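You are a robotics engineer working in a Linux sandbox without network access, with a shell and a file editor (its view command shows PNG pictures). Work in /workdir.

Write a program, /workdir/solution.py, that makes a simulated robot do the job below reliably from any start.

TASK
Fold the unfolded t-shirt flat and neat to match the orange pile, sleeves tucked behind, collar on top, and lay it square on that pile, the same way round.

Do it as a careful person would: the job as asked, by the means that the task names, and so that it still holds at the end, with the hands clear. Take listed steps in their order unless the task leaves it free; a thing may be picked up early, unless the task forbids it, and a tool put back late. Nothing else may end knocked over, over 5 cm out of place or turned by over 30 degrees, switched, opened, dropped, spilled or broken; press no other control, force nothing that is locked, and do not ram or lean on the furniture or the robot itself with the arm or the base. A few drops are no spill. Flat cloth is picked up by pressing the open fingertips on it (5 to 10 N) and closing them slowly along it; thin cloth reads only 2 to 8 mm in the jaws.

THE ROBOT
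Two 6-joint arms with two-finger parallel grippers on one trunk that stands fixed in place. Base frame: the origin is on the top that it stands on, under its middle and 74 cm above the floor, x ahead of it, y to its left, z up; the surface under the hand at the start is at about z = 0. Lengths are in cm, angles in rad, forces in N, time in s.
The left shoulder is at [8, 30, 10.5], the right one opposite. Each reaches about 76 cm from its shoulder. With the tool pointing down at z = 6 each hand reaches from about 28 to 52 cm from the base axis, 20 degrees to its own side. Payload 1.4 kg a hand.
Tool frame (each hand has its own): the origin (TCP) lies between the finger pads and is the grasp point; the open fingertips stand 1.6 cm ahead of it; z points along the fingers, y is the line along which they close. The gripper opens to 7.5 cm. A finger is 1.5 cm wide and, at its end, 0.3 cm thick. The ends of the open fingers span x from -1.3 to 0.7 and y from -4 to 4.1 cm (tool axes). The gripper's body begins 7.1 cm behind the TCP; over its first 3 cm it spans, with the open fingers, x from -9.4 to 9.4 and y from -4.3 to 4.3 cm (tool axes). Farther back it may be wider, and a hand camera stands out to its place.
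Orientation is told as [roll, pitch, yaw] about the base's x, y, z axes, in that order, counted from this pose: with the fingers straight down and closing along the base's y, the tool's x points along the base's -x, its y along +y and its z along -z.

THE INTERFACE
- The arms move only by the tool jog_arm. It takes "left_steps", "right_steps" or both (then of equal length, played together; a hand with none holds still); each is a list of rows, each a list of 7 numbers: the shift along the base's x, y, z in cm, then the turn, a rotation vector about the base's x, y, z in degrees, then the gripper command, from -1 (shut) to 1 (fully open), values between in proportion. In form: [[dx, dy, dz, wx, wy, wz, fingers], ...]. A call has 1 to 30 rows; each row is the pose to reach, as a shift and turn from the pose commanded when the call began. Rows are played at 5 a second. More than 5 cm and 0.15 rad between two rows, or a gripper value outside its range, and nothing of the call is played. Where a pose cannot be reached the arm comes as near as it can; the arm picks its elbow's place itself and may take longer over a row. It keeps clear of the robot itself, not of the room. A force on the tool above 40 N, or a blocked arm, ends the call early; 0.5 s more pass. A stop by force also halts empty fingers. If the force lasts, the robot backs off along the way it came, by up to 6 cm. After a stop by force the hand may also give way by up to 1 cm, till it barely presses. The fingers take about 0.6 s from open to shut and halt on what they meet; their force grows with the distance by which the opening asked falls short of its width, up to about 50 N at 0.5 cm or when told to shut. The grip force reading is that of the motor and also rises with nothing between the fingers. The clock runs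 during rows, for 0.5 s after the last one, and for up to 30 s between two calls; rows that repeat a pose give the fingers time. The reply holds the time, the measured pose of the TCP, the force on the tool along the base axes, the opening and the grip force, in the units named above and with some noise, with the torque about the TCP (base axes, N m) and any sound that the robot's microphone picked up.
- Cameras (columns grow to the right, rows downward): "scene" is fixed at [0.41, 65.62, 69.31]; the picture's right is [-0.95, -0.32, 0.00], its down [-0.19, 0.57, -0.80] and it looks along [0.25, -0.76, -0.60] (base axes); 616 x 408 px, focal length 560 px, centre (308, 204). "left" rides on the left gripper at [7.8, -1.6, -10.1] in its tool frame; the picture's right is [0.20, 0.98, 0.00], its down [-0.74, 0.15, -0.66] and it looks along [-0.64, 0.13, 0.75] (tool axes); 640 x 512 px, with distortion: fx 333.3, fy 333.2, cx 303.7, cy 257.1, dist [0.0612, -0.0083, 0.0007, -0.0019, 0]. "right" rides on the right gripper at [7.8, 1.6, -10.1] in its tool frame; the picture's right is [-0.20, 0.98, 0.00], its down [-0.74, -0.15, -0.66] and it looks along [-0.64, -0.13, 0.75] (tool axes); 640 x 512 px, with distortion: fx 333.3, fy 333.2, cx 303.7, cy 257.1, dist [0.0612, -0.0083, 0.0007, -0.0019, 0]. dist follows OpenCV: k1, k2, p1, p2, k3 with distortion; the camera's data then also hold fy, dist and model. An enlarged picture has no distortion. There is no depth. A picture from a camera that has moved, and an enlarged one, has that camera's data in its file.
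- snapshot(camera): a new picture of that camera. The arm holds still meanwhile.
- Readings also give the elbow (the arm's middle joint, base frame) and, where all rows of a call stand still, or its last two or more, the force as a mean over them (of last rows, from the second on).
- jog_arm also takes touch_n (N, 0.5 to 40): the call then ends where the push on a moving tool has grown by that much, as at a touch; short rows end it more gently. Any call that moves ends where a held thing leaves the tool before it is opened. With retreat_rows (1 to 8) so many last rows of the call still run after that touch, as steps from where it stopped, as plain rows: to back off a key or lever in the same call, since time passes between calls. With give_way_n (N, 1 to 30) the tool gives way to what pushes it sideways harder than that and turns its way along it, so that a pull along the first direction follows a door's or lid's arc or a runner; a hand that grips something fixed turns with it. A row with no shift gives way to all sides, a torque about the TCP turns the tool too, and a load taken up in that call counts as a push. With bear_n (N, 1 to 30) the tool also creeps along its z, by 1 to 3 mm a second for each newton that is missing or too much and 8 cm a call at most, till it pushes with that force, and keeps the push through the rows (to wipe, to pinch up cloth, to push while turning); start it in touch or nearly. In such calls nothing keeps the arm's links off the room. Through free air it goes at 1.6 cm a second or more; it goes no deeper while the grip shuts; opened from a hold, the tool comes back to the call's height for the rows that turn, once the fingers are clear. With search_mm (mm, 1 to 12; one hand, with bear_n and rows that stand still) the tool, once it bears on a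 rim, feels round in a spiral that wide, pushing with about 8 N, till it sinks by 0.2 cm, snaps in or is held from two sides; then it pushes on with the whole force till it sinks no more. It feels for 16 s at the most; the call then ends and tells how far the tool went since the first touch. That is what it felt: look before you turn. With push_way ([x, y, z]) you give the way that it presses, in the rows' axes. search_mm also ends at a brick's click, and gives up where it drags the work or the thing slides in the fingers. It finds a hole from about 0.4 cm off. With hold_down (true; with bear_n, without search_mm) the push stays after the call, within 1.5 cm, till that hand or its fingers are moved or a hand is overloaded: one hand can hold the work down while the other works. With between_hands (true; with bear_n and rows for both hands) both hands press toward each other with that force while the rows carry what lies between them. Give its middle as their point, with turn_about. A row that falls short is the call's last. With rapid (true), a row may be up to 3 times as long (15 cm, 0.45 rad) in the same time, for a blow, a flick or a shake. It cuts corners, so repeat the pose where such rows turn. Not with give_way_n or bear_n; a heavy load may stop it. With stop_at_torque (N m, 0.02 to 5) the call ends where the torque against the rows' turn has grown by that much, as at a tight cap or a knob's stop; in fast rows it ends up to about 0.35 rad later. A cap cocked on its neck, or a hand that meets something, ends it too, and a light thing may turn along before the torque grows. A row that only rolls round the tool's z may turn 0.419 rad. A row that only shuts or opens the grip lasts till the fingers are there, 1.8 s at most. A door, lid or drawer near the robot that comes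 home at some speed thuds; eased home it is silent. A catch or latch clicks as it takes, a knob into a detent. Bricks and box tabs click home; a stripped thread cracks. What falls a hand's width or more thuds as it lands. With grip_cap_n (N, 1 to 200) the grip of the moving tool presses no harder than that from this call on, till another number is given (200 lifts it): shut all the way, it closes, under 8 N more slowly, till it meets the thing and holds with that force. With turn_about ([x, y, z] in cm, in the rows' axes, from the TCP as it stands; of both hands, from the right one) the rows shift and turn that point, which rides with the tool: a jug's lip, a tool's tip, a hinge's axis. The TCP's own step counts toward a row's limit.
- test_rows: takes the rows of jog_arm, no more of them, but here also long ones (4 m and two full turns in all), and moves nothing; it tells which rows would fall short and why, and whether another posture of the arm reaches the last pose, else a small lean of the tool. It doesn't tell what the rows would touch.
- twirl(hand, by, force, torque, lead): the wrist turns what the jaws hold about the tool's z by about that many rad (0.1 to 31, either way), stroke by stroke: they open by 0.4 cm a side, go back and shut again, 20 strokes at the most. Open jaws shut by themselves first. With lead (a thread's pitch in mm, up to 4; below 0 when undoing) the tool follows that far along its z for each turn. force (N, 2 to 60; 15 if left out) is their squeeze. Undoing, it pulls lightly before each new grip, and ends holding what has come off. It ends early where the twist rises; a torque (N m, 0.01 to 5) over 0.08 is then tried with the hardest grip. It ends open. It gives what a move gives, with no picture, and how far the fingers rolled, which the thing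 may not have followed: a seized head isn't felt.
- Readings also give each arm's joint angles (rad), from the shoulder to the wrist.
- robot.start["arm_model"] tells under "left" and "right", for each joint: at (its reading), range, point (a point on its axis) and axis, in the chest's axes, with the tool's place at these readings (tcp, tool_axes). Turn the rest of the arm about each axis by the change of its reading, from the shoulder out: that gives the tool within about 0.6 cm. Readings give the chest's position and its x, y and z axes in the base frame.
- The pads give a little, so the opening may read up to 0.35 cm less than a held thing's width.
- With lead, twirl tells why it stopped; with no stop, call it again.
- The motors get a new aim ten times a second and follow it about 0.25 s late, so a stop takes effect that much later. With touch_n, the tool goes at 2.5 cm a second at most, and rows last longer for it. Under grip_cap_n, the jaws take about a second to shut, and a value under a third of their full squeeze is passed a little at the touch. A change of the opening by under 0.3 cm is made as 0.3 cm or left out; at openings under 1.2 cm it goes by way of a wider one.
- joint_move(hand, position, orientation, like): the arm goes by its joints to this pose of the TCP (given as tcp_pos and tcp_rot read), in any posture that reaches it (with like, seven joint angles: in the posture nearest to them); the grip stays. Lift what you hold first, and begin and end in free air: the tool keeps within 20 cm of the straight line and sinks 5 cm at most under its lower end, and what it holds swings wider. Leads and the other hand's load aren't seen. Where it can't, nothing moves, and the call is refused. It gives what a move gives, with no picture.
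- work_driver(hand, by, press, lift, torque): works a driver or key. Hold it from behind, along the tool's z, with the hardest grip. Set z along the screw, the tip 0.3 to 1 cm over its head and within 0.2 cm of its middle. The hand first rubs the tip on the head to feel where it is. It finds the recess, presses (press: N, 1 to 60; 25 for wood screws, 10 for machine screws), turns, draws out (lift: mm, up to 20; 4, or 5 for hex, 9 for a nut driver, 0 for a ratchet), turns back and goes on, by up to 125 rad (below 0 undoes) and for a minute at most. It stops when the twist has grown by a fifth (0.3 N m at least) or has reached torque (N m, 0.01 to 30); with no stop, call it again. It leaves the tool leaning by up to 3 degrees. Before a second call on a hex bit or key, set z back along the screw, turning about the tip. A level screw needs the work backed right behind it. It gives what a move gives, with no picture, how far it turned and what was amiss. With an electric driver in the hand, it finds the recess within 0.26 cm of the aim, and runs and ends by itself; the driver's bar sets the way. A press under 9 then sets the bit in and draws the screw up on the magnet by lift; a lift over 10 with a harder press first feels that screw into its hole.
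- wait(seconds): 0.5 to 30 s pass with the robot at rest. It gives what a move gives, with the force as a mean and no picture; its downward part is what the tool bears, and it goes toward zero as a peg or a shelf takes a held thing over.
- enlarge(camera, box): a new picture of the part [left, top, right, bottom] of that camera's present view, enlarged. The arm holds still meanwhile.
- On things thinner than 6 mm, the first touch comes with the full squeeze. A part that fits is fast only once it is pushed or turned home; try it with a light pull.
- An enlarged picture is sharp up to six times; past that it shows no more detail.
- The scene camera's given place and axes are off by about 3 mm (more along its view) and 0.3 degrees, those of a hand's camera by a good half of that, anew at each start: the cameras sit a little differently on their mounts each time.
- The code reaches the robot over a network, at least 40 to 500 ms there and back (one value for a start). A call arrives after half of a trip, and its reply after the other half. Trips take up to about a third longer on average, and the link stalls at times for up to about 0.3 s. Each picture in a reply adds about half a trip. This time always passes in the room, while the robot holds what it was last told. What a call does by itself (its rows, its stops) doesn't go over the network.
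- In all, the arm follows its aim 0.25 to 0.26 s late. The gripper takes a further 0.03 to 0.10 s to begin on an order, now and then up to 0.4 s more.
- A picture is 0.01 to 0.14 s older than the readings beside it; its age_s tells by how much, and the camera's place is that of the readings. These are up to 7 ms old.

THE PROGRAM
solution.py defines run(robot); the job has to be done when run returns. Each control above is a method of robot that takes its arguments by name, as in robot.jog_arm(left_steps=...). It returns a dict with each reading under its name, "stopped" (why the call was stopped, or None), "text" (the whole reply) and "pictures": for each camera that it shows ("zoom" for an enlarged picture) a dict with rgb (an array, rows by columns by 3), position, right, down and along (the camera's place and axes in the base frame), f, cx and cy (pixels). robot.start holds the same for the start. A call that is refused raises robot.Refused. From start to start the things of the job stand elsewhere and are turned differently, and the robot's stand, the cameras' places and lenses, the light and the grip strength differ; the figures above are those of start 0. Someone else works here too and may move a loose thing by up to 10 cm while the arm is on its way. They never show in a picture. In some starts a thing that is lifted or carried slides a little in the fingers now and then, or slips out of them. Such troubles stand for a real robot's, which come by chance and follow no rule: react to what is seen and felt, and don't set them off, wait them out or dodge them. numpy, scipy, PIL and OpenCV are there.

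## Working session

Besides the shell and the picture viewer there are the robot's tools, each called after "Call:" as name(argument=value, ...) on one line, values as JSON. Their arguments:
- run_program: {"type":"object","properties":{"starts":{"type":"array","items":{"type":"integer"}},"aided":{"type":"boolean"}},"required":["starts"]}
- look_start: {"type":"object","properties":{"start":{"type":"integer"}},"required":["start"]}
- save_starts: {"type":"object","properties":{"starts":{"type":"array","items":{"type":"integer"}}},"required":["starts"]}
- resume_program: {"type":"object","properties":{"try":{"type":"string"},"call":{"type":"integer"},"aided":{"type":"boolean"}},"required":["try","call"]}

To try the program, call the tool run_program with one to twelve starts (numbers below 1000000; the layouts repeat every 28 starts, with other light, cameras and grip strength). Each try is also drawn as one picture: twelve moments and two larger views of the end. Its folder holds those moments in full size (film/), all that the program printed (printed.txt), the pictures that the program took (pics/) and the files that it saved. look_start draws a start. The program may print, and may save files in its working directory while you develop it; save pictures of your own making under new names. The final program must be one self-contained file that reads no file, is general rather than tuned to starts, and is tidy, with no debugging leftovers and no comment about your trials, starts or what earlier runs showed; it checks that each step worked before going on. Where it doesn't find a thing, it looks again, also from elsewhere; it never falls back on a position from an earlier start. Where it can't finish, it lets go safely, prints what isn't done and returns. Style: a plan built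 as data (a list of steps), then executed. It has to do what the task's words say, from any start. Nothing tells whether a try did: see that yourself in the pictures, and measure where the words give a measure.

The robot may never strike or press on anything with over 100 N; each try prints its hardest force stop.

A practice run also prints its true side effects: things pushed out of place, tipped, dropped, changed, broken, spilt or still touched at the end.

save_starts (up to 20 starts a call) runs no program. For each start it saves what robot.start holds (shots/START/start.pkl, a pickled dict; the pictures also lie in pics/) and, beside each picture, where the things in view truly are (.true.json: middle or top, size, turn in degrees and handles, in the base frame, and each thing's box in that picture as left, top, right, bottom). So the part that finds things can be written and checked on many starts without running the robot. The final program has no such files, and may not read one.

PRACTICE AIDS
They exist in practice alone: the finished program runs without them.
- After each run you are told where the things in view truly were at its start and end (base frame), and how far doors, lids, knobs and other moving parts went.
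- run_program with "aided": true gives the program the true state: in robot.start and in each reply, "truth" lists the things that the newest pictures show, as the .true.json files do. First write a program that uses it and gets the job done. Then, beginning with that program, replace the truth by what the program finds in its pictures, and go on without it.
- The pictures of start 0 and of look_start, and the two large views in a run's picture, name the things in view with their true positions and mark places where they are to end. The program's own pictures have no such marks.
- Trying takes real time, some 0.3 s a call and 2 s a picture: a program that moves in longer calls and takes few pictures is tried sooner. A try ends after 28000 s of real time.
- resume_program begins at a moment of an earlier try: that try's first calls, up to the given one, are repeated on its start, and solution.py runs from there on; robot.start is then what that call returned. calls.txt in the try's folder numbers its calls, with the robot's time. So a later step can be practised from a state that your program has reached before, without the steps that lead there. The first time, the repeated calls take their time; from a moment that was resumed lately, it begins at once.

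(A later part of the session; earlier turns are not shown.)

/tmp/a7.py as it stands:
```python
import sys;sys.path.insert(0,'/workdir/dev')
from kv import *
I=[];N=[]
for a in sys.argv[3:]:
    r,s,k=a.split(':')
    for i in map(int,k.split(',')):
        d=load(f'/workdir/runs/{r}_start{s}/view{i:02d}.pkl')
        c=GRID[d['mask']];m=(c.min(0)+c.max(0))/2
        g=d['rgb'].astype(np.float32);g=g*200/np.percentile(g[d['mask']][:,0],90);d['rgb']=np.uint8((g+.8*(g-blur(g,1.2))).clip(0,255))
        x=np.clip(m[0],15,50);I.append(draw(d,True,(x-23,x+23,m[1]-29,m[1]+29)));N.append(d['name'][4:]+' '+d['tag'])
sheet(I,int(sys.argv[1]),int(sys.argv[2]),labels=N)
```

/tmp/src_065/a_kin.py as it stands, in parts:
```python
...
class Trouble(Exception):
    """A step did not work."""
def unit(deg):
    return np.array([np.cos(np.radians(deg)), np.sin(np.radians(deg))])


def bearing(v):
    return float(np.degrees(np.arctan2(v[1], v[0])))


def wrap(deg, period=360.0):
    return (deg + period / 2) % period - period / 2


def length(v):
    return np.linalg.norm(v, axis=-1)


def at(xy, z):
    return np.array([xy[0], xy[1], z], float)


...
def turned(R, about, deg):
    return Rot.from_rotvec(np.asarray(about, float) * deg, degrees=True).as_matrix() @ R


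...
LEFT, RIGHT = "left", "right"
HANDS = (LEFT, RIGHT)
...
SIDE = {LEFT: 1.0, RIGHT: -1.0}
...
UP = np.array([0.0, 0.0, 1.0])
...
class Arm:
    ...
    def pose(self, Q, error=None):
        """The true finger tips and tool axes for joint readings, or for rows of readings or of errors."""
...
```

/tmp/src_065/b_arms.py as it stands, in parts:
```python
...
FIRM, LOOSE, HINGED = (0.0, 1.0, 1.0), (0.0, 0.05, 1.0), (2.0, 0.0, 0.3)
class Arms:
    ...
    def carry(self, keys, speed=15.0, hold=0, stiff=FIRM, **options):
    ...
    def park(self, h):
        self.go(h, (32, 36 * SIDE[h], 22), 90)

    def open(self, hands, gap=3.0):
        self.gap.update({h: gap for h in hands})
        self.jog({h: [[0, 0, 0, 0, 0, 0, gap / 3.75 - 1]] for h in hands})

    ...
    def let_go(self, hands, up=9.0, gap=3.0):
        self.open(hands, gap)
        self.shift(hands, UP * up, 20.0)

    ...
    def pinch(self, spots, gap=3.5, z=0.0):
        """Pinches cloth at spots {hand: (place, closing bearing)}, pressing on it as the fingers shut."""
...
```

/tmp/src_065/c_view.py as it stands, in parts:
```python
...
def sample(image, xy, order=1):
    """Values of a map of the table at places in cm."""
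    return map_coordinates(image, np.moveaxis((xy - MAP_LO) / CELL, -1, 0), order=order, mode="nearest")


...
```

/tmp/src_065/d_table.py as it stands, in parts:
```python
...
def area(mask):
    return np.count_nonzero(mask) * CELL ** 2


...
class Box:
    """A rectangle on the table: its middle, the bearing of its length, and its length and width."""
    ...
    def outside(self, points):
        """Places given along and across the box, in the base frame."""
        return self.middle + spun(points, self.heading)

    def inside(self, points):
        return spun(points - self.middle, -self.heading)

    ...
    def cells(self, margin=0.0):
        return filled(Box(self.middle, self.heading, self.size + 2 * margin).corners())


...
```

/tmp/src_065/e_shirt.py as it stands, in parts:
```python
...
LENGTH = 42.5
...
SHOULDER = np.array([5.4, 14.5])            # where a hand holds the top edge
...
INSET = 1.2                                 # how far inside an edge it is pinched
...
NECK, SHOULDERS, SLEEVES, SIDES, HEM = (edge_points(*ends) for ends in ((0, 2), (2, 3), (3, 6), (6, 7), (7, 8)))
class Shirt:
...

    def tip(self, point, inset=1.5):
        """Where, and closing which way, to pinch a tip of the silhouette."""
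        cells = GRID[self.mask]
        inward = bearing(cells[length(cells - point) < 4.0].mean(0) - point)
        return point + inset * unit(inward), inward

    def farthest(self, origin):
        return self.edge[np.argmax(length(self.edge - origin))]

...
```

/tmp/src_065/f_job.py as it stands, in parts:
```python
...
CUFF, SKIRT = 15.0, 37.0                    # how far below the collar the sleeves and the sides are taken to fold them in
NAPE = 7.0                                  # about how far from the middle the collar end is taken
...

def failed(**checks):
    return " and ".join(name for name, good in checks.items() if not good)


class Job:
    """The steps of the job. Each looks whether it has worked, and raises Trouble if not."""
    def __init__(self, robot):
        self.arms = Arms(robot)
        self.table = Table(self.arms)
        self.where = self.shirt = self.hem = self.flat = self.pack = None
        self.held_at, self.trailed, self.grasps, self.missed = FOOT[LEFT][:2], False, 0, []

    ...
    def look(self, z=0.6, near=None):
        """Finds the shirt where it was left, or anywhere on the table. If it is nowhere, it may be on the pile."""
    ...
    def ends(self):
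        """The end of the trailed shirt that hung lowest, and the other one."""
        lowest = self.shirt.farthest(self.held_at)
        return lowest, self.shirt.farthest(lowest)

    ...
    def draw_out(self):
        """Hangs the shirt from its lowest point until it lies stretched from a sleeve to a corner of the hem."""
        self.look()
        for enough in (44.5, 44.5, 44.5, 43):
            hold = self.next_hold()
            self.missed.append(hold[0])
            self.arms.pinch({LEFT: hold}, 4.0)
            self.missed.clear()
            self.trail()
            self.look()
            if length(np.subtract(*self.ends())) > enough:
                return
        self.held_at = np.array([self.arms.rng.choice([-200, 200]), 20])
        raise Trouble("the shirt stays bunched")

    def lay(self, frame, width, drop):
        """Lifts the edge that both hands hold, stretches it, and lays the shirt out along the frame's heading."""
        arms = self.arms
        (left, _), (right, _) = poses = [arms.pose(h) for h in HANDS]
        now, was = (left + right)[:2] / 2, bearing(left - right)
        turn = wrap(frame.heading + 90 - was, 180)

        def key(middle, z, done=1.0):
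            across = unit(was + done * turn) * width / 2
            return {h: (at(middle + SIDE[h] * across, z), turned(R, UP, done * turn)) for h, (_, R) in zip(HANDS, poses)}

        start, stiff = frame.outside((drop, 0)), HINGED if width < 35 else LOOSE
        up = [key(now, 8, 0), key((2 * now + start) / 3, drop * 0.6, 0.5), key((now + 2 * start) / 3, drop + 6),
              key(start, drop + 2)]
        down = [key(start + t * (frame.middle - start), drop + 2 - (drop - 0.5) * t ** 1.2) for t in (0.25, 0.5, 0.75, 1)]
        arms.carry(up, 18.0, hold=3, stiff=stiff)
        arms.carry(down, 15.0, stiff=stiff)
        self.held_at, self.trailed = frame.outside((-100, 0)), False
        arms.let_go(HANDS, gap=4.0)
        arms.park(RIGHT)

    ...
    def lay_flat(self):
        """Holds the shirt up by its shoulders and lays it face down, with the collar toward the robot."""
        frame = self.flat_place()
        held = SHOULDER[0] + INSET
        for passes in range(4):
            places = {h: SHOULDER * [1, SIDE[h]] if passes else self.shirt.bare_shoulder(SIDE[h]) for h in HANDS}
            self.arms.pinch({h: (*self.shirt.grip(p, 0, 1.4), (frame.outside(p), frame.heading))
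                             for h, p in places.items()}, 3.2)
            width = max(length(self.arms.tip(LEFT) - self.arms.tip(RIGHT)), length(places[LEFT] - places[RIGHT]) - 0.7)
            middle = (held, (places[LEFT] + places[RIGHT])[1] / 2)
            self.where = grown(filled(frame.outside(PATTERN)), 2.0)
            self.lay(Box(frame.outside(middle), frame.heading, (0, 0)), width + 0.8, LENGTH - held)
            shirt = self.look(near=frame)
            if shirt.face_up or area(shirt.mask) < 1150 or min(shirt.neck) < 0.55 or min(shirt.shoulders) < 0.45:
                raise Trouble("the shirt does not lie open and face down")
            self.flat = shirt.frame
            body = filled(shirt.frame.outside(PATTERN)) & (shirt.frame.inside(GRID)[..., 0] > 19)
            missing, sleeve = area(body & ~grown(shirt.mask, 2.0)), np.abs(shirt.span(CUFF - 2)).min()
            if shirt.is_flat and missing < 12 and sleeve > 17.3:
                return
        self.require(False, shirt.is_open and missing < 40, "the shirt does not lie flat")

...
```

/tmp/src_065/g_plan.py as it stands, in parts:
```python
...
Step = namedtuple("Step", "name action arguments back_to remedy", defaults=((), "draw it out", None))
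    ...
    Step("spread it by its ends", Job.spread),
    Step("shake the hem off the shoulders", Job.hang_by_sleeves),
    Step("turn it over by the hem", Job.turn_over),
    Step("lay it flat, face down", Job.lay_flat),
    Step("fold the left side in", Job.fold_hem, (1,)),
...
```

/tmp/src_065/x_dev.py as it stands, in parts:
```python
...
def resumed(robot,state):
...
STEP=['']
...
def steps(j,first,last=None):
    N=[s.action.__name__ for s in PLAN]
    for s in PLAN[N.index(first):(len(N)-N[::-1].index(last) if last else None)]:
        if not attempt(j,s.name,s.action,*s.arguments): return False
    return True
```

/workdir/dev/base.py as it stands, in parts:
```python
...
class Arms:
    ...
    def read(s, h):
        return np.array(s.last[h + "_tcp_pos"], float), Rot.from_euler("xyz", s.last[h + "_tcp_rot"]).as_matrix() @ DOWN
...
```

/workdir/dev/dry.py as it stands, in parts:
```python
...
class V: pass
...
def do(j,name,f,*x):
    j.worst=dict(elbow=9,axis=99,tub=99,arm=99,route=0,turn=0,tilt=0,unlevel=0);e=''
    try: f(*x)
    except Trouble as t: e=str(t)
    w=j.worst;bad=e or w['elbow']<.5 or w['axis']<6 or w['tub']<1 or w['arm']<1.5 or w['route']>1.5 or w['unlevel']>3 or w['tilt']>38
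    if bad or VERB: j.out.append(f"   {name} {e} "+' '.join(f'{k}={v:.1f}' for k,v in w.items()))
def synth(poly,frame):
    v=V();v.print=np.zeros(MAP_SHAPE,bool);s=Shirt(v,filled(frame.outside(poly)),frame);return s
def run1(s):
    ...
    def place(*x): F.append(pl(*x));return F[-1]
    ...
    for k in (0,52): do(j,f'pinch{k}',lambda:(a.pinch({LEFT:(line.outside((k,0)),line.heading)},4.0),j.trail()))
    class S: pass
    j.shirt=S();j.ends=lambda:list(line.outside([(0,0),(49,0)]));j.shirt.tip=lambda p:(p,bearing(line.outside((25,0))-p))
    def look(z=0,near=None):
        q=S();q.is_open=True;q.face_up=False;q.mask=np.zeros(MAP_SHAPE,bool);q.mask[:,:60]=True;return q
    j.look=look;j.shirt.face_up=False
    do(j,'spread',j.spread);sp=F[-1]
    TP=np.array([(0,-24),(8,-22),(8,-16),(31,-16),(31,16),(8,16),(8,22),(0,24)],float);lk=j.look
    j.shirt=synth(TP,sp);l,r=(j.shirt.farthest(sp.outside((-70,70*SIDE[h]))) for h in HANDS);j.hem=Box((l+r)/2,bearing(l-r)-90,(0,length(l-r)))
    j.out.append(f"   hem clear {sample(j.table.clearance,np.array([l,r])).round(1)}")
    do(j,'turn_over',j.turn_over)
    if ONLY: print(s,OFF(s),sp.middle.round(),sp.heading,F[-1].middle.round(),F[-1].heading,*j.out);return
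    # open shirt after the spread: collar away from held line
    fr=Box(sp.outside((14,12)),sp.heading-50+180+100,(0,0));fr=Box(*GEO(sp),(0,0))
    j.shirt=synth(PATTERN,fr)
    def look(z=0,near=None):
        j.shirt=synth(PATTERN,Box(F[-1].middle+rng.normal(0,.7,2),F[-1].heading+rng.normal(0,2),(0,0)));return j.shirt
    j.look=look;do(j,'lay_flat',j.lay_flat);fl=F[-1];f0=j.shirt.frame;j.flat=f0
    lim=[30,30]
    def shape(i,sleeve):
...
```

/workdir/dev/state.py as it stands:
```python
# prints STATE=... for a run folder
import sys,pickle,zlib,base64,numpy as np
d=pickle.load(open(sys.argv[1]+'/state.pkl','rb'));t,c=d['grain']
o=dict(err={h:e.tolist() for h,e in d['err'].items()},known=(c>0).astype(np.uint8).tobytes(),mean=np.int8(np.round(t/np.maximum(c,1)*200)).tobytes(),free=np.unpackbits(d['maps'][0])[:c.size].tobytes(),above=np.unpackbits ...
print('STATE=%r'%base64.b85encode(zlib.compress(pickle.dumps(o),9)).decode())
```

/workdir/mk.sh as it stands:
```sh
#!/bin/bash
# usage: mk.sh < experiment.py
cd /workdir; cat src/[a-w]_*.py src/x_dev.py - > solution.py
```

View /tmp/m.png

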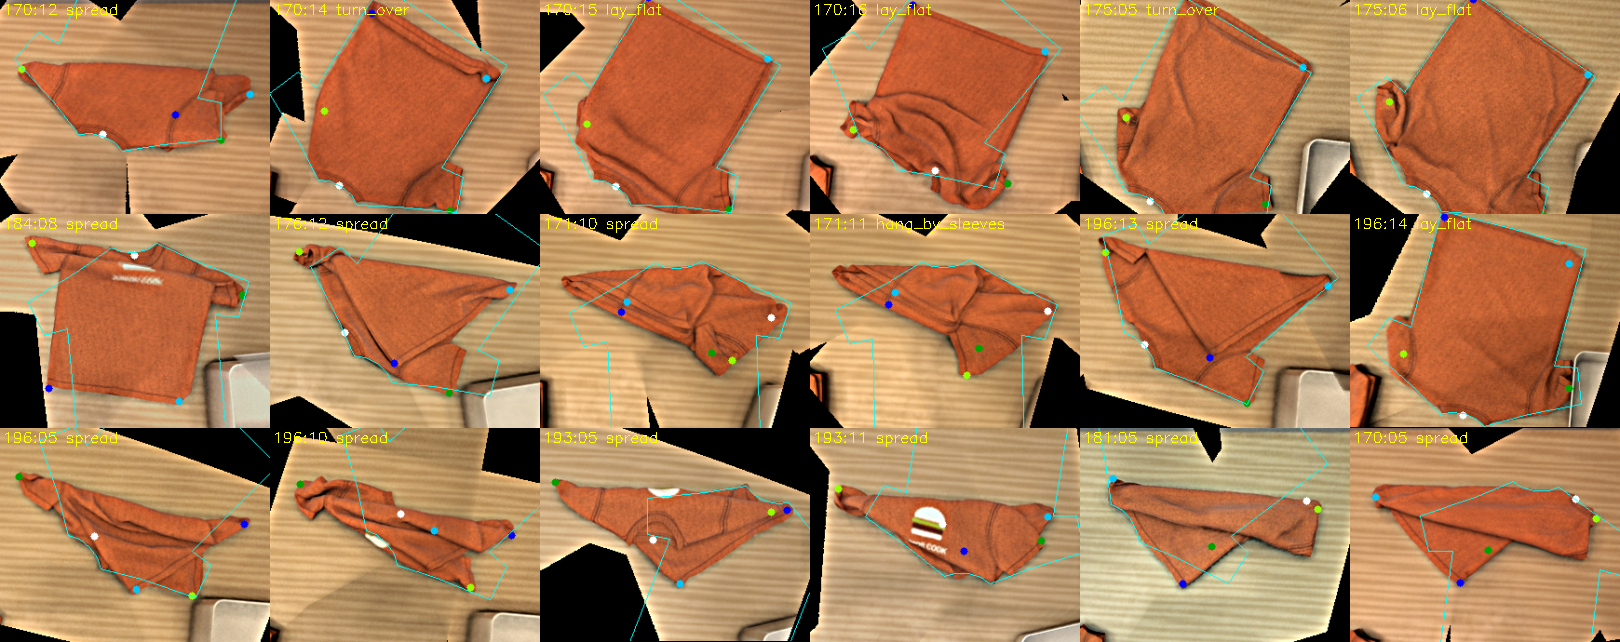

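```bash
cd /workdir && python - <<'EOF'
s=open('src/f_job.py').read()
a=s.index("    def lay(self, frame, width, drop):");b=s.index("        held = SHOULDER[0] + INSET\n")
new='''    def lay(self, frame, width, course):
        """Lifts the edge that both hands hold, stretches it, and lays the shirt out by a course of (ahead, height)."""
        arms = self.arms
        (left, _), (right, _) = poses = [arms.pose(h) for h in HANDS]
        now, was = (left + right)[:2] / 2, bearing(left - right)
        turn = wrap(frame.heading + 90 - was, 180)

        def key(middle, z, done=1.0):
            across = unit(was + done * turn) * width / 2
            return {h: (at(middle + SIDE[h] * across, z), turned(R, UP, done * turn)) for h, (_, R) in zip(HANDS, poses)}

        start, top, stiff = frame.outside((course[0][0], 0)), course[0][1], HINGED if width < 35 else LOOSE
        up = [key(now, 8, 0), key((2 * now + start) / 3, (top - 2) * 0.6, 0.5), key((now + 2 * start) / 3, top + 4),
              key(start, top)]
        arms.carry(up, 18.0, hold=3, stiff=stiff)
        arms.carry([key(frame.outside((ahead, 0)), z) for ahead, z in course[1:]], 15.0, stiff=stiff)
        self.held_at, self.trailed = frame.outside((-100, 0)), False
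        arms.let_go(HANDS, gap=4.0)
        arms.park(RIGHT)

    def take_ends(self, ends):
        """Pinches two ends of the shirt, and tells how far apart they are."""
        spots = {h: self.shirt.tip(p) for h, p in zip((RIGHT, LEFT), sorted(ends, key=lambda p: p[1]))}
        if sample(self.table.clearance, np.array([place for place, _ in spots.values()])).min() < 3.5:
            raise Trouble("an end of the shirt does not lie clear on the table")
        self.arms.pinch(spots, 4.0)
        return length(spots[LEFT][0] - spots[RIGHT][0])

    def spread(self):
        """Lays the shirt down by its ends. Notes its sleeves if the hem and the shoulders still lie on each other."""
        frame = self.table.place([(0, -27), (0, 0), (0, 27), (15, -18), (15, 18), (29, -12), (29, 0), (29, 12)],
                                 [([RIGHT], (1, 24), 56), ([LEFT], (1, 24), 60), ([LEFT], (1, -24), 56),
                                  ([LEFT], (28, -8), 56), ([RIGHT], (28, 8), 56)], range(165, 196, 5))
        width = self.take_ends(self.ends())
        self.where = Box(frame.outside((13, 0)), frame.heading, (38, 58)).cells()
        self.lay(frame, width, slope(30.0))
        shirt, self.sleeves = self.look(), None
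        if area(shirt.mask & Box(frame.outside((21, 0)), frame.heading, (2, 60)).cells()) > 2 * 29.5 and not shirt.is_open:
            self.sleeves = [shirt.farthest(frame.outside((30, 100 * side))) for side in (1, -1)]
        elif not shirt.is_open:
            self.held_at = frame.outside((-100, 60 if area(shirt.view.print & shirt.mask) > 4 else -60))
            raise Trouble("the shirt did not fall open")
        elif shirt.face_up:
            raise Trouble("the shirt lies face up")
        elif area(shirt.mask) < 872:
            self.sleeves = shirt.cuffs()

    def hang_by_sleeves(self):
        """Lets all fall apart that lay on each other. At the end the hands draw back, so that the collar lies out ahead."""
        if not self.sleeves:
            return
        frame = self.table.place([(0, -27), (0, 27), (-11, -12), (-11, 0), (-11, 12), (24, -16), (24, 16)],
                                 [([RIGHT], (19, -23), 68), ([RIGHT], (-3, -23), 58), ([LEFT], (-3, 23), 58),
                                  ([RIGHT], (-5, -14.5), 57), ([LEFT], (-5, 14.5), 58)], range(-35, 16, 5))
        width = self.take_ends(self.sleeves)
        self.where = Box(frame.outside((8, 0)), frame.heading, (44, 56)).cells()
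        self.lay(frame, width, COURSE)
        shirt = self.look(near=Box(frame.outside((-10, 0)), frame.heading, (0, 0)))
        if shirt.face_up or min(shirt.neck) < 0.4:
            raise Trouble("the collar end does not lie open and face down")

    def lay_flat(self):
        """Holds the shirt up by its shoulders and lays it face down, with the collar toward the robot."""
        frame = self.table.place(np.concatenate([part[0].reshape(-1, 2)[::3] for part in (NECK, SLEEVES, SIDES, HEM)]),
                                 [([RIGHT], (2, -NAPE), 58), ([LEFT], (2, NAPE), 58), ([LEFT], SHOULDER, 58),
                                  ([RIGHT], SHOULDER * [1, -1], 60), ([RIGHT], (LENGTH, -SHOULDER[1]), 70),
                                  ([RIGHT], (30, -NAPE), 67), ([LEFT], (SKIRT, 15), 58), (HANDS, (SKIRT, -15), 58)],
                                 range(-35, 16, 5))
'''
s=s[:a]+new+s[b:]
s=s.replace("self.hem = self.flat","self.sleeves = self.flat").replace("width + 0.8, LENGTH - held)","width + 0.8, slope(LENGTH - held))")
s=s.replace('''def failed(**checks):''','''COURSE = [(19, 33), (7, 23), (-5, 12), (-1, 7), (0, 2.5)]


def slope(drop):
    """The course, as (ahead, height), on which cloth that hangs so far down comes to lie flat."""
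    return [(drop * (1 - t), drop + 2 - (drop - 0.5) * t ** 1.2) for t in np.linspace(0, 1, 5)]


def failed(**checks):''')
open('src/f_job.py','w').write(s)
s=open('src/e_shirt.py').read()
s=s.replace('''    def tip(self, point, inset=1.5):''','''    def cuffs(self):
        """The points of the outline that stand out farthest to either side, at the level of the sleeves."""
        along, across = self.frame.inside(self.edge).T
        return [self.edge[np.argmax(side * across - 0.4 * np.abs(along - 10) - 50 * (along > 20))] for side in (1, -1)]

    def tip(self, point, inset=1.5):''')
open('src/e_shirt.py','w').write(s)
s=open('src/g_plan.py').read()
s=s.replace('''    Step("shake the hem off the shoulders", Job.hang_by_sleeves),
    Step("turn it over by the hem", Job.turn_over),
''','''    Step("hang it by its sleeves", Job.hang_by_sleeves),
''')
open('src/g_plan.py','w').write(s)
s=open('dev/dry.py').read()
a=s.index("    j.shirt=synth(TP,sp);");b=s.index("    if ONLY:")
s=s[:a]+"""    j.shirt=synth(TP,sp);j.sleeves=[j.shirt.farthest(sp.outside((30,100*k))) for k in (1,-1)]
    do(j,'hang',j.hang_by_sleeves)
"""+s[b:]
s=s.replace("q.face_up=False;","q.face_up=False;q.neck=[1];")
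open('dev/dry.py','w').write(s)
EOF
echo "" | ./mk.sh; (ONLY=1 python dev/dry.py 0 1 2 3 5 > /tmp/o1 2>&1 &  ONLY=1 python dev/dry.py 7 8 16 19 21 > /tmp/o2 2>&1; wait); cat /tmp/o1 /tmp/o2; grep -A1 -E "^STEP (hang|turn)" runs/065_start171/log.txt | head -3 | cut -c1-100; grep -B6 -m1 -E "^STEP (hang)" runs/065_start171/log.txt | cut -c1-120; grep -E " 2[2-5][0-9]\.[0-9] s" runs/065_start171/calls.txt | tail -14
```

```text
0 0 [52. 24.] 170 [43. 28.] -5
1 10 [55. 20.] 175 [43. 20.] -5
2 20 [51.  9.] 165 [42.  7.] -5
3 0 [54. 21.] 170 [42. 26.] -5
5 20 [51.  8.] 165 [45.  1.] 0
7 10 [55. 20.] 175 [44. 15.] -5
8 0 [51. 21.] 165 [40. 29.] -10
16 20 [52. 10.] 165 [45.  6.] 0
19 0 [53. 22.] 170 [43. 28.] -5
21 0 [54. 22.] 175 [43. 22.] -10
STEP hang_by_sleeves () 251.5
STEP turn_over () 251.5
t=256.8 real 5/5.3 l tip [26.7 45.9  8.3] err [-0.  -0.   0.1] q [ 0.75  0.1   1.83  1.23 -0.05  0.6
t=248.2 real 3/3.5 l tip [25.6 48.8 24.9] err [-0.1 -0.2 -0.1] q [ 1.14 -0.34  1.76  1.4  -0.44  1.98] F [-0.4, -0.4, 1.
   align [ 0.1 -0.1 -0.1] eye [27. 48. 39.]
t=251.5 real 2/3.3 l tip [22.6 53.9 33.3] err [-0.1  0.2  0.2] q [ 1.23 -0.34  1.48  1.38 -0.29  1.86] F [0.8, -2.0, -1.
   align [ 0.1 -0.2 -0.2] eye [24. 48. 46.]
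   KEEP 4 spread {'own_corners': [[25.7, 47.6, 1.0], [22.3, 18.7, 0.1], [44.8, 4.7, 1.7], [55.4, 51.4, 2.3]], 'neck': [4
   fit [35.8 13.6] 82 [0.85 0.93] [0.51 0.35] [0.09 0.08] [0.54 0.87] [0.   0.07] up False open False 1041
STEP hang_by_sleeves () 251.5
67 221.9 s jog_arm
68 227.6 s jog_arm
69 232.0 s jog_arm
70 233.5 s jog_arm
71 235.1 s jog_arm
72 238.2 s jog_arm
73 244.7 s jog_arm
74 245.1 s snapshot
75 248.2 s jog_arm
76 248.7 s snapshot
77 251.5 s jog_arm
78 251.8 s snapshot
79 256.8 s jog_arm
```

```bash
cd /workdir && python dev/state.py runs/065_start171 > /tmp/st171.py && cat > /tmp/e9.py <<'EOF'
def run(robot):
    j=resumed(robot,STATE);frame=Box((54,21),170,(0,0))
    j.where=Box(frame.outside((13, 0)), frame.heading, (38, 58)).cells();STEP[0]='spread'
    s=j.look();j.sleeves=[s.farthest(frame.outside((30,100*k))) for k in (1,-1)]
    steps(j,'hang_by_sleeves',LAST)
    print(*[l for l in open('log.txt') if 'fit' in l[:7]])
EOF
(cat /tmp/st171.py /tmp/e9.py; echo "LAST='lay_flat'") | ./mk.sh
```

```text
(no output)
```

Call:
resume_program(try="065_start171", call=78, aided=true)

```text
start 171: the program ran to its end; ended at 391 s after 41 calls; force stops 0; side effects: none; picture: runs/066_start171/film.png
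truly, at the start (base frame, cm): orange t-shirt middle [18.7, -3.0, 3.9], its own corners (two of the hem, then the upper outer ends) [[22.4, 1.0, 0.5], [19.7, -4.9, 0.6], [17.7, -11.6, 0.5], [17.1, 4.8, 0.5]], the middle of its top edge [17.3, -8.4, 4.5], 18% lying open; red napkin middle [43.3, -31.1, 2.0], its own corners [[35.5, -36.4, 2.3], [51.3, -37.0, 0.7], [51.2, -24.7, 0.5], [35.8, -24.8, 1.0]], 24% lying open; napkin tub middle [43.3, -24.5, 3.0], turned -90.0 degrees; green napkin middle [43.4, -17.8, 2.0], its own corners [[36.3, -26.6, 0.6], [50.9, -25.8, 0.6], [51.2, -12.2, 0.7], [35.4, -12.8, 0.5]], 27% lying open; laundry tub middle [19.2, -3.1, 3.5], turned -110.0 degrees
truly, at the end (base frame, cm): orange t-shirt middle [31.0, 31.7, 1.0], its own corners (two of the hem, then the upper outer ends) [[48.2, 42.2, 0.2], [37.1, 15.6, 1.1], [25.5, 10.4, 0.5], [35.9, 55.5, 1.3]], the middle of its top edge [22.3, 34.7, 0.3], 54% lying open; red napkin middle [43.3, -31.1, 2.0], its own corners [[35.5, -36.4, 2.3], [51.3, -37.0, 0.7], [51.2, -24.7, 0.5], [35.8, -24.8, 1.0]], 24% lying open; napkin tub middle [43.3, -24.5, 3.0], turned -90.0 degrees; green napkin middle [43.4, -17.8, 2.0], its own corners [[36.3, -26.6, 0.6], [50.9, -25.8, 0.6], [51.2, -12.2, 0.7], [35.4, -12.8, 0.5]], 27% lying open; folded orange t-shirt middle [22.0, 61.4, 3.1], turned -85.0 degrees; folded orange t-shirt middle [23.3, 62.2, 1.0], turned -88.0 degrees; laundry tub middle [19.2, -3.1, 3.5], turned -110.0 degrees
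386 s, lay it flat, face down: the shirt does not lie open and face down
   fit [35.9 13.2] 82 [0.83 0.94] [0.62 0.34] [0.09 0.08] [0.59 0.86] [0.  0.1] up False open False 1051
    fit [36.1 24. ] -9 [1. 1.] [0.9 0.9] [0.11 0.15] [0.   0.04] [0. 0.] up False open False 852
    fit [20.9 35.3] -14 [1.   0.98] [0.87 0.76] [0.21 0.34] [0.03 0.14] [0. 0.] up False open False 763
```

```bash
cd /workdir; n=$(ls runs/066_start171/view*.pkl | wc -l); python /tmp/a7.py 4 380 066:171:$(seq -s, 1 $n)
```

```text
(no output)
```

View /tmp/m.png

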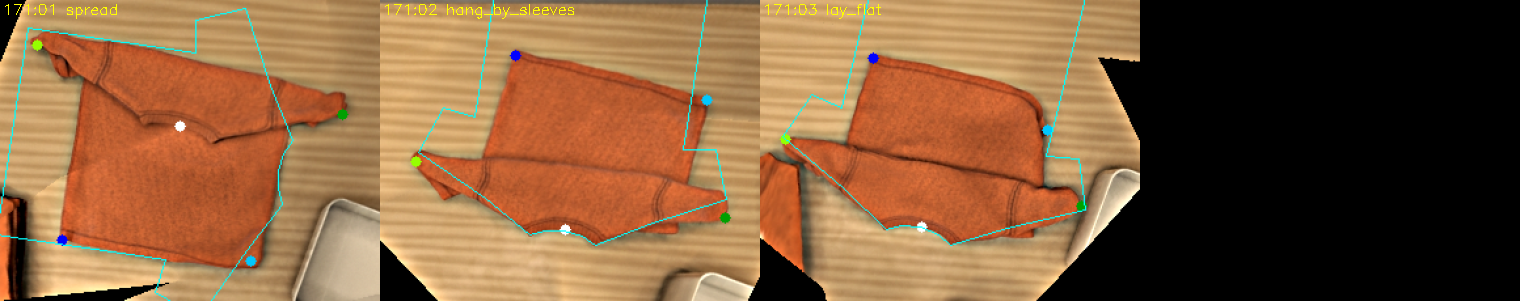

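```bash
cd /workdir && (cat /tmp/st171.py /tmp/e9.py; echo "LAST='hang_by_sleeves';COURSE=[(21,33),(10,23),(-1,11.5),(2,7),(3,3),(-9,2.5)]") | ./mk.sh
```

```text
(no output)
```

Call:
resume_program(try="065_start171", call=78, aided=true)

```text
start 171: the program ran to its end; ended at 346 s after 28 calls; force stops 0; side effects: none; picture: runs/067_start171/film.png
truly, at the start (base frame, cm): orange t-shirt middle [18.7, -3.0, 3.9], its own corners (two of the hem, then the upper outer ends) [[22.4, 1.0, 0.5], [19.7, -4.9, 0.6], [17.7, -11.6, 0.5], [17.1, 4.8, 0.5]], the middle of its top edge [17.3, -8.4, 4.5], 18% lying open; red napkin middle [43.3, -31.1, 2.0], its own corners [[35.5, -36.4, 2.3], [51.3, -37.0, 0.7], [51.2, -24.7, 0.5], [35.8, -24.8, 1.0]], 24% lying open; napkin tub middle [43.3, -24.5, 3.0], turned -90.0 degrees; green napkin middle [43.4, -17.8, 2.0], its own corners [[36.3, -26.6, 0.6], [50.9, -25.8, 0.6], [51.2, -12.2, 0.7], [35.4, -12.8, 0.5]], 27% lying open; laundry tub middle [19.2, -3.1, 3.5], turned -110.0 degrees
truly, at the end (base frame, cm): orange t-shirt middle [42.8, 20.4, 0.6], its own corners (two of the hem, then the upper outer ends) [[64.8, 32.6, 0.2], [60.1, 2.2, 1.3], [29.6, -0.8, 1.0], [37.5, 45.5, 1.1]], the middle of its top edge [26.7, 22.1, 0.2], 80% lying open; red napkin middle [43.3, -31.1, 2.0], its own corners [[35.5, -36.4, 2.3], [51.3, -37.0, 0.7], [51.2, -24.7, 0.5], [35.8, -24.8, 1.0]], 24% lying open; napkin tub middle [43.3, -24.5, 3.0], turned -90.0 degrees; green napkin middle [43.4, -17.8, 2.0], its own corners [[36.3, -26.6, 0.6], [50.9, -25.8, 0.6], [51.2, -12.2, 0.7], [35.4, -12.8, 0.5]], 27% lying open; laundry tub middle [19.2, -3.1, 3.5], turned -110.0 degrees
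   fit [36.  13.5] 82 [0.85 0.93] [0.52 0.35] [0.09 0.08] [0.54 0.87] [0.   0.07] up False open False 1046
    fit [25.4 22.6] -4 [0.99 0.99] [0.99 0.77] [0.74 0.18] [0.13 0.38] [0. 0.] up False open True 1183
```

```bash
cd /workdir; python /tmp/a7.py 2 480 066:171:2 067:171:2; grep "^t=" runs/067_start171/log.txt | sed -n '8,20p' | cut -c1-130
```

```text
t=280.9 real 3/1.9 r tip [46.3  5.6  1. ] err [ 0.   0.1 -0.2] q [ 0.74  1.04  0.63  1.13 -0.11 -0.27] F [0.7, 0.7, 0.3] gap 3.97 
t=289.5 real 41/8.6 l tip [56.5 50.3  0.3] err [ 0.3 -0.4 -0.8] q [ 0.43  1.06  0.65  1.1  -0.25 -0.43] F [-4.2, -2.4, 8.4] gap 0.
t=289.5 real 41/8.6 r tip [46.5  6.3  0.3] err [ 0.   0.7 -0.8] q [ 0.74  1.02  0.71  1.04 -0.09 -0.28] F [-2.3, -0.2, 9.1] gap 0.
t=295.6 real 35/6.1 l tip [68.6 41.4 32. ] err [-0.1 -0.7 -1. ] q [ 0.19  0.58  0.91  0.52 -0.23 -1.98] F [-4.5, -4.1, -2.1] gap 0
t=295.6 real 35/6.1 r tip [60.1 -3.1 32.5] err [-0.6  0.2 -0.5] q [ 0.37  0.52  0.82  0.77  0.11 -1.94] F [-3.0, 2.1, -2.9] gap 0.
t=302.1 real 39/6.5 l tip [38.7 47.9  2.5] err [-0.4  0.6  0.2] q [ 0.56  0.41  1.66  0.92 -0.28 -0.52] F [3.0, -0.1, 0.7] gap 0.2
t=302.1 real 39/6.5 r tip [32.   1.3  2.2] err [ 0.8 -0.5 -0.3] q [ 0.58  0.67  1.44  1.01  0.59 -0.53] F [-4.4, -0.3, 0.2] gap 0.
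t=303.6 real 6/1.5 l tip [38.8 48.2  2.5] err [ 0.1  0.3 -0. ] q [ 0.56  0.41  1.66  0.91 -0.26 -0.52] F [0.1, -0.9, -0.6] gap 4.0
t=303.6 real 6/1.5 r tip [31.7  1.   2.1] err [-0.2 -0.3 -0. ] q [ 0.58  0.67  1.44  1.03  0.59 -0.54] F [-3.8, -1.3, 0.0] gap 3.9
t=305.2 real 6/1.6 l tip [38.9 48.5 11.5] err [ 0.2  0.3 -0. ] q [ 0.56  0.31  1.44  1.15 -0.27 -0.51] F [5.5, 3.1, 2.7] gap 4.02 
t=305.2 real 6/1.6 r tip [31.7  1.  11. ] err [-0.1 -0.  -0.1] q [ 0.58  0.55  1.28  1.25  0.58 -0.58] F [1.0, 0.2, -2.8] gap 3.94
t=308.2 real 2/3.0 r tip [ 32.  -35.9  22.1] err [0.1 0.1 0. ] q [-0.22 -0.1   1.45  1.42  0.05  0.31] F [3.1, -1.5, 3.3] gap 3.94
t=314.2 real 4/6.0 l tip [41.3 24.1 25.1] err [-0.   0.1  0.1] q [-0.58  0.06  1.56  1.37  0.72 -1.94] F [1.5, -0.4, 1.5] gap 1.32
```

View /tmp/m.png

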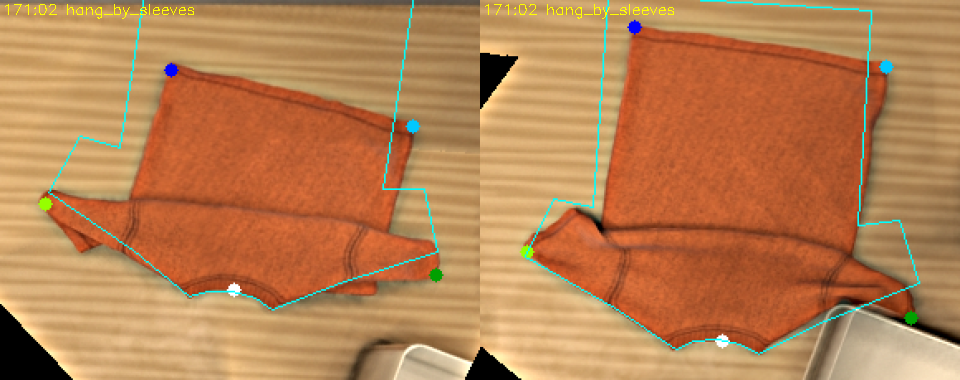

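```bash
cd /workdir && python - <<'EOF'
s=open('src/f_job.py').read()
s=s.replace('''COURSE = [(19, 33), (7, 23), (-5, 12), (-1, 7), (0, 2.5)]
''','''# The course, as (ahead, height), for a shirt that hangs by its sleeves. The hands draw back so that the collar lies out
# ahead of them, and then on again to pull out the pleat that this makes.
COLLAR_FIRST = [(26, 33), (17, 23), (8, 11.5), (11, 7), (12, 3), (0, 2.5)]
''').replace("self.lay(frame, width, COURSE)","self.lay(frame, width, COLLAR_FIRST)")
s=s.replace('''"""Lets all fall apart that lay on each other. At the end the hands draw back, so that the collar lies out ahead."""''','''"""If the hem and the shoulders lie on each other, lets them fall apart and lays the shirt down collar first."""''')
s=s.replace('''[(0, -27), (0, 27), (-11, -12), (-11, 0), (-11, 12), (24, -16), (24, 16)],
                                 [([RIGHT], (19, -23), 68), ([RIGHT], (-3, -23), 58), ([LEFT], (-3, 23), 58),
                                  ([RIGHT], (-5, -14.5), 57), ([LEFT], (-5, 14.5), 58)], range(-35, 16, 5))''',
'''[(s, t * side) for s, t in ((-12, 5), (-6, 16), (0, 24), (26, 16)) for side in (1, -1)],
                                 [([RIGHT], (26, -23), 69), ([LEFT], (26, 23), 69), ([RIGHT], (12, -23), 61),
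                                  ([RIGHT], (0, -23), 58), ([LEFT], (0, 23), 58),
                                  ([RIGHT], (-5, -14.5), 58), ([LEFT], (-5, 14.5), 58)], range(-35, 16, 5))''')
s=s.replace('''        self.look()
        for enough in (44.5, 44.5, 44.5, 43):''','''        by_a_sleeve = self.look().is_open or length(np.subtract(*self.ends())) < 35
        for enough in (42.8 if by_a_sleeve else 44.5, 44.5, 44.5, 43):''')
s=s.replace("until it lies stretched from a sleeve to a corner of the hem.","until it lies stretched from a sleeve to the hem or the other sleeve.")
open('src/f_job.py','w').write(s)
EOF
echo "" | ./mk.sh; (ONLY=1 python dev/dry.py 0 1 2 3 4 5 6 7 8 9 10 11 12 13 > /tmp/o1 2>&1 &  ONLY=1 python dev/dry.py 14 15 16 17 18 19 20 21 22 23 24 25 26 27 > /tmp/o2 2>&1; wait); cat /tmp/o1 /tmp/o2; (cat /tmp/st171.py /tmp/e9.py; echo "LAST='lay_flat'") | ./mk.sh
```

```text
0 0 [52. 24.] 170 [40. 22.] 0
1 10 [55. 20.] 175 [40. 21.] -5
2 20 [51.  9.] 165 [40.  8.] -5
3 0 [54. 21.] 170 [40. 27.] -5
4 0 [54. 21.] 170 [40. 28.] -5
5 20 [51.  8.] 165 [41.  2.] 0
6 0 [53. 23.] 170 [37. 30.] -10
7 10 [55. 20.] 175 [40. 17.] 0
8 0 [51. 21.] 165 [37. 33.] -10
9 10 [55. 20.] 175 [39. 21.] -5
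10 0 [51. 21.] 165 [37. 28.] -10
11 0 [53. 21.] 170 [36. 33.] -10
12 0 [54. 21.] 170 [40. 27.] -5
13 20 [50.  8.] 165 [38.  7.] -5
/workdir/dev/dry.py:45: RuntimeWarning: invalid value encountered in arccos
  R=a.arm[h].pose(q)[1];j.worst['tilt']=max(j.worst['tilt'],np.degrees(np.arccos(-R[2,2])));j.worst['unlevel']=max(j.worst['unlevel'],abs(np.degrees(np.arcsin(R[2,1]))))
14 0 [54. 22.] 175 [35. 34.] -10
15 20 [55. 20.] 175 [32. 17.] -10
16 20 [52. 10.] 165 [42.  5.] 0
17 10 [55. 20.] 175 [41. 19.] 0
18 20 [50.  8.] 165 [40.  3.] 0
19 0 [53. 22.] 170 [39. 29.] -5
20 0 [54. 21.] 170 [40. 27.] -5
21 0 [54. 22.] 175 [38. 27.] -5
22 0 [53. 21.] 170 [39. 27.] -5
23 0 [51. 21.] 165 [39. 27.] -5
24 20 [55. 20.] 175 [32. 19.] -10
25 0 [54. 22.] 175 [37. 28.] -10
26 10 [55. 20.] 175 [38. 24.] -10
27 0 [54. 22.] 175 [37. 28.] -10
```

Call:
resume_program(try="065_start171", call=78, aided=true)

```text
start 171: the program ran to its end; ended at 367 s after 39 calls; force stops 0; side effects: none; picture: runs/068_start171/film.png
truly, at the start (base frame, cm): orange t-shirt middle [18.7, -3.0, 3.9], its own corners (two of the hem, then the upper outer ends) [[22.4, 1.0, 0.5], [19.7, -4.9, 0.6], [17.7, -11.6, 0.5], [17.1, 4.8, 0.5]], the middle of its top edge [17.3, -8.4, 4.5], 18% lying open; red napkin middle [43.3, -31.1, 2.0], its own corners [[35.5, -36.4, 2.3], [51.3, -37.0, 0.7], [51.2, -24.7, 0.5], [35.8, -24.8, 1.0]], 24% lying open; napkin tub middle [43.3, -24.5, 3.0], turned -90.0 degrees; green napkin middle [43.4, -17.8, 2.0], its own corners [[36.3, -26.6, 0.6], [50.9, -25.8, 0.6], [51.2, -12.2, 0.7], [35.4, -12.8, 0.5]], 27% lying open; laundry tub middle [19.2, -3.1, 3.5], turned -110.0 degrees
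truly, at the end (base frame, cm): orange t-shirt middle [31.7, 31.2, 1.1], its own corners (two of the hem, then the upper outer ends) [[42.8, 50.7, 0.2], [46.7, 19.4, 0.9], [25.6, 11.7, 0.1], [42.3, 45.5, 0.3]], the middle of its top edge [29.2, 23.1, 0.2], 48% lying open; red napkin middle [43.3, -31.1, 2.0], its own corners [[35.5, -36.4, 2.3], [51.3, -37.0, 0.7], [51.2, -24.7, 0.5], [35.8, -24.8, 1.0]], 24% lying open; napkin tub middle [43.3, -24.5, 3.0], turned -90.0 degrees; green napkin middle [43.4, -17.8, 2.0], its own corners [[36.3, -26.6, 0.6], [50.9, -25.8, 0.6], [51.2, -12.2, 0.7], [35.4, -12.8, 0.5]], 27% lying open; laundry tub middle [19.2, -3.1, 3.5], turned -110.0 degrees
363 s, lay it flat, face down: the shirt does not lie open and face down
   fit [36.1 13.4] 82 [0.84 0.94] [0.55 0.34] [0.08 0.08] [0.58 0.84] [0.   0.06] up False open False 1047
    fit [37.5 20.7] -16 [0.89 0.96] [0.41 0.78] [0.1  0.61] [0.21 0.08] [0. 0.] up False open True 923
    fit [24.1 35.3] -25 [0.99 0.93] [0.27 0.58] [0.27 0.28] [0.02 0.  ] [0. 0.] up False open False 701
```

```bash
cd /workdir; n=$(ls runs/068_start171/view*.pkl | wc -l); A=$(grep -H "KEEP.*check_stack" runs/065*/log.txt | sed -E 's/runs.065_start([0-9]+).log.txt: +KEEP ([0-9]+).*/\1 \2/' | awk '{printf "065:%s:%d,%d ",$1,$2-1,$2}'); python /tmp/a7.py 4 360 068:171:$(seq -s, 2 $n) $A;  python /tmp/c5.py 065; grep -E "   stack|WOULD" runs/065*/log.txt | sed -E 's/runs.065_start//; s/.log.txt://'
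```

```text
5/169:11 T  -0.9  -1.6  -0.5   0.4 |  -1.5  -1.6  -0.7  -0.2 | r  -2   5 || max   0.5   0.2   1.2   1.2 | pc   0.3  -0.1   0.4   0.6 | bare   0.2  -0.7 | pr  -1.4   0.8 d  -0.2   0.8 h -2
5/175:12 T  -1.4  -0.9   0.5  -0.5 |  -2.0  -2.0  -2.3  -0.6 | r   3  12 || max  -0.4  -0.0   2.5   0.8 | pc  -0.5  -0.2   1.6   0.4 | bare  -0.6  -0.5 | pr  -1.5   1.2 d  -0.9   1.9 h -0
5/189:18 T  -1.5  -0.3  -0.9   0.7 |  -1.7  -1.3  -1.2  -0.8 | r  -7   4 || max   0.3   0.5   1.5   1.7 | pc  -0.3   0.1   0.7   0.9 | bare   0.4  -1.1 | pr  -1.7  -0.4 d  -0.4   0.8 h -4
5/196:20 T  -0.4   0.9   0.5   0.4 |  -2.2  -0.5   0.5   0.2 | r  -4   8 || max   1.1   4.5   2.4   2.5 | pc   0.4   3.9   1.8   2.1 | bare   1.5   5.3 | pr   0.5   1.5 d   1.7   2.2 h  6
169   stack [18.3 63.8] -3 [21.1 17.1] fill 0.96 print 36 [-2.6 -0.2] rel [0.2 0.3]
169   stack [51.8 23.5] -7 [20.8 18.1] fill 0.92 print 36 [-1.2  0. ] rel [ 35.1 -38.5]
169   stack [18.4 63.8] -4 [21.9 17.4] fill 0.96 print 29 [-1.5  0.4] rel [0.1 0.4]
175   stack [21.7 51.2] 17 [21.2 17.8] fill 0.97 print 34 [-2.3 -0. ] rel [0.  0.1]
175   stack [47.1 13.3] -27 [19.6 18.6] fill 0.87 print 34 [-0.6 -0.7] rel [ 12.7 -43.4]
175   stack [22.7 51.5] 17 [22.3 18.1] fill 0.9 print 27 [-2.5  0.9] rel [1.  0.3]
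189   stack [19.3 64.2] -11 [20.9 17.6] fill 0.96 print 33 [-2.1  0.1] rel [-0.2  0.2]
189   stack [50.4 26.2] -16 [19.4 18.7] fill 0.92 print 32 [-1.2 -1.2] rel [ 37.1 -31.9]
189   stack [19.7 64.3] -14 [21.8 17.6] fill 0.93 print 24 [-2. -1.] rel [0.4 0.4]
196   stack [18.3 64.7] -9 [21.3 17.5] fill 0.96 print 32 [-2.3 -0. ] rel [0.1 0.2]
196   stack [48.4 28.9] -20 [21.6 18.3] fill 0.93 print 33 [-1.2 -0.7] rel [ 34.8 -30.9]
196   stack [19.1 63. ] -3 [22.7 23.6] fill 0.89 print 35 [-0.3  2.8] rel [ 1.  -1.2]
```

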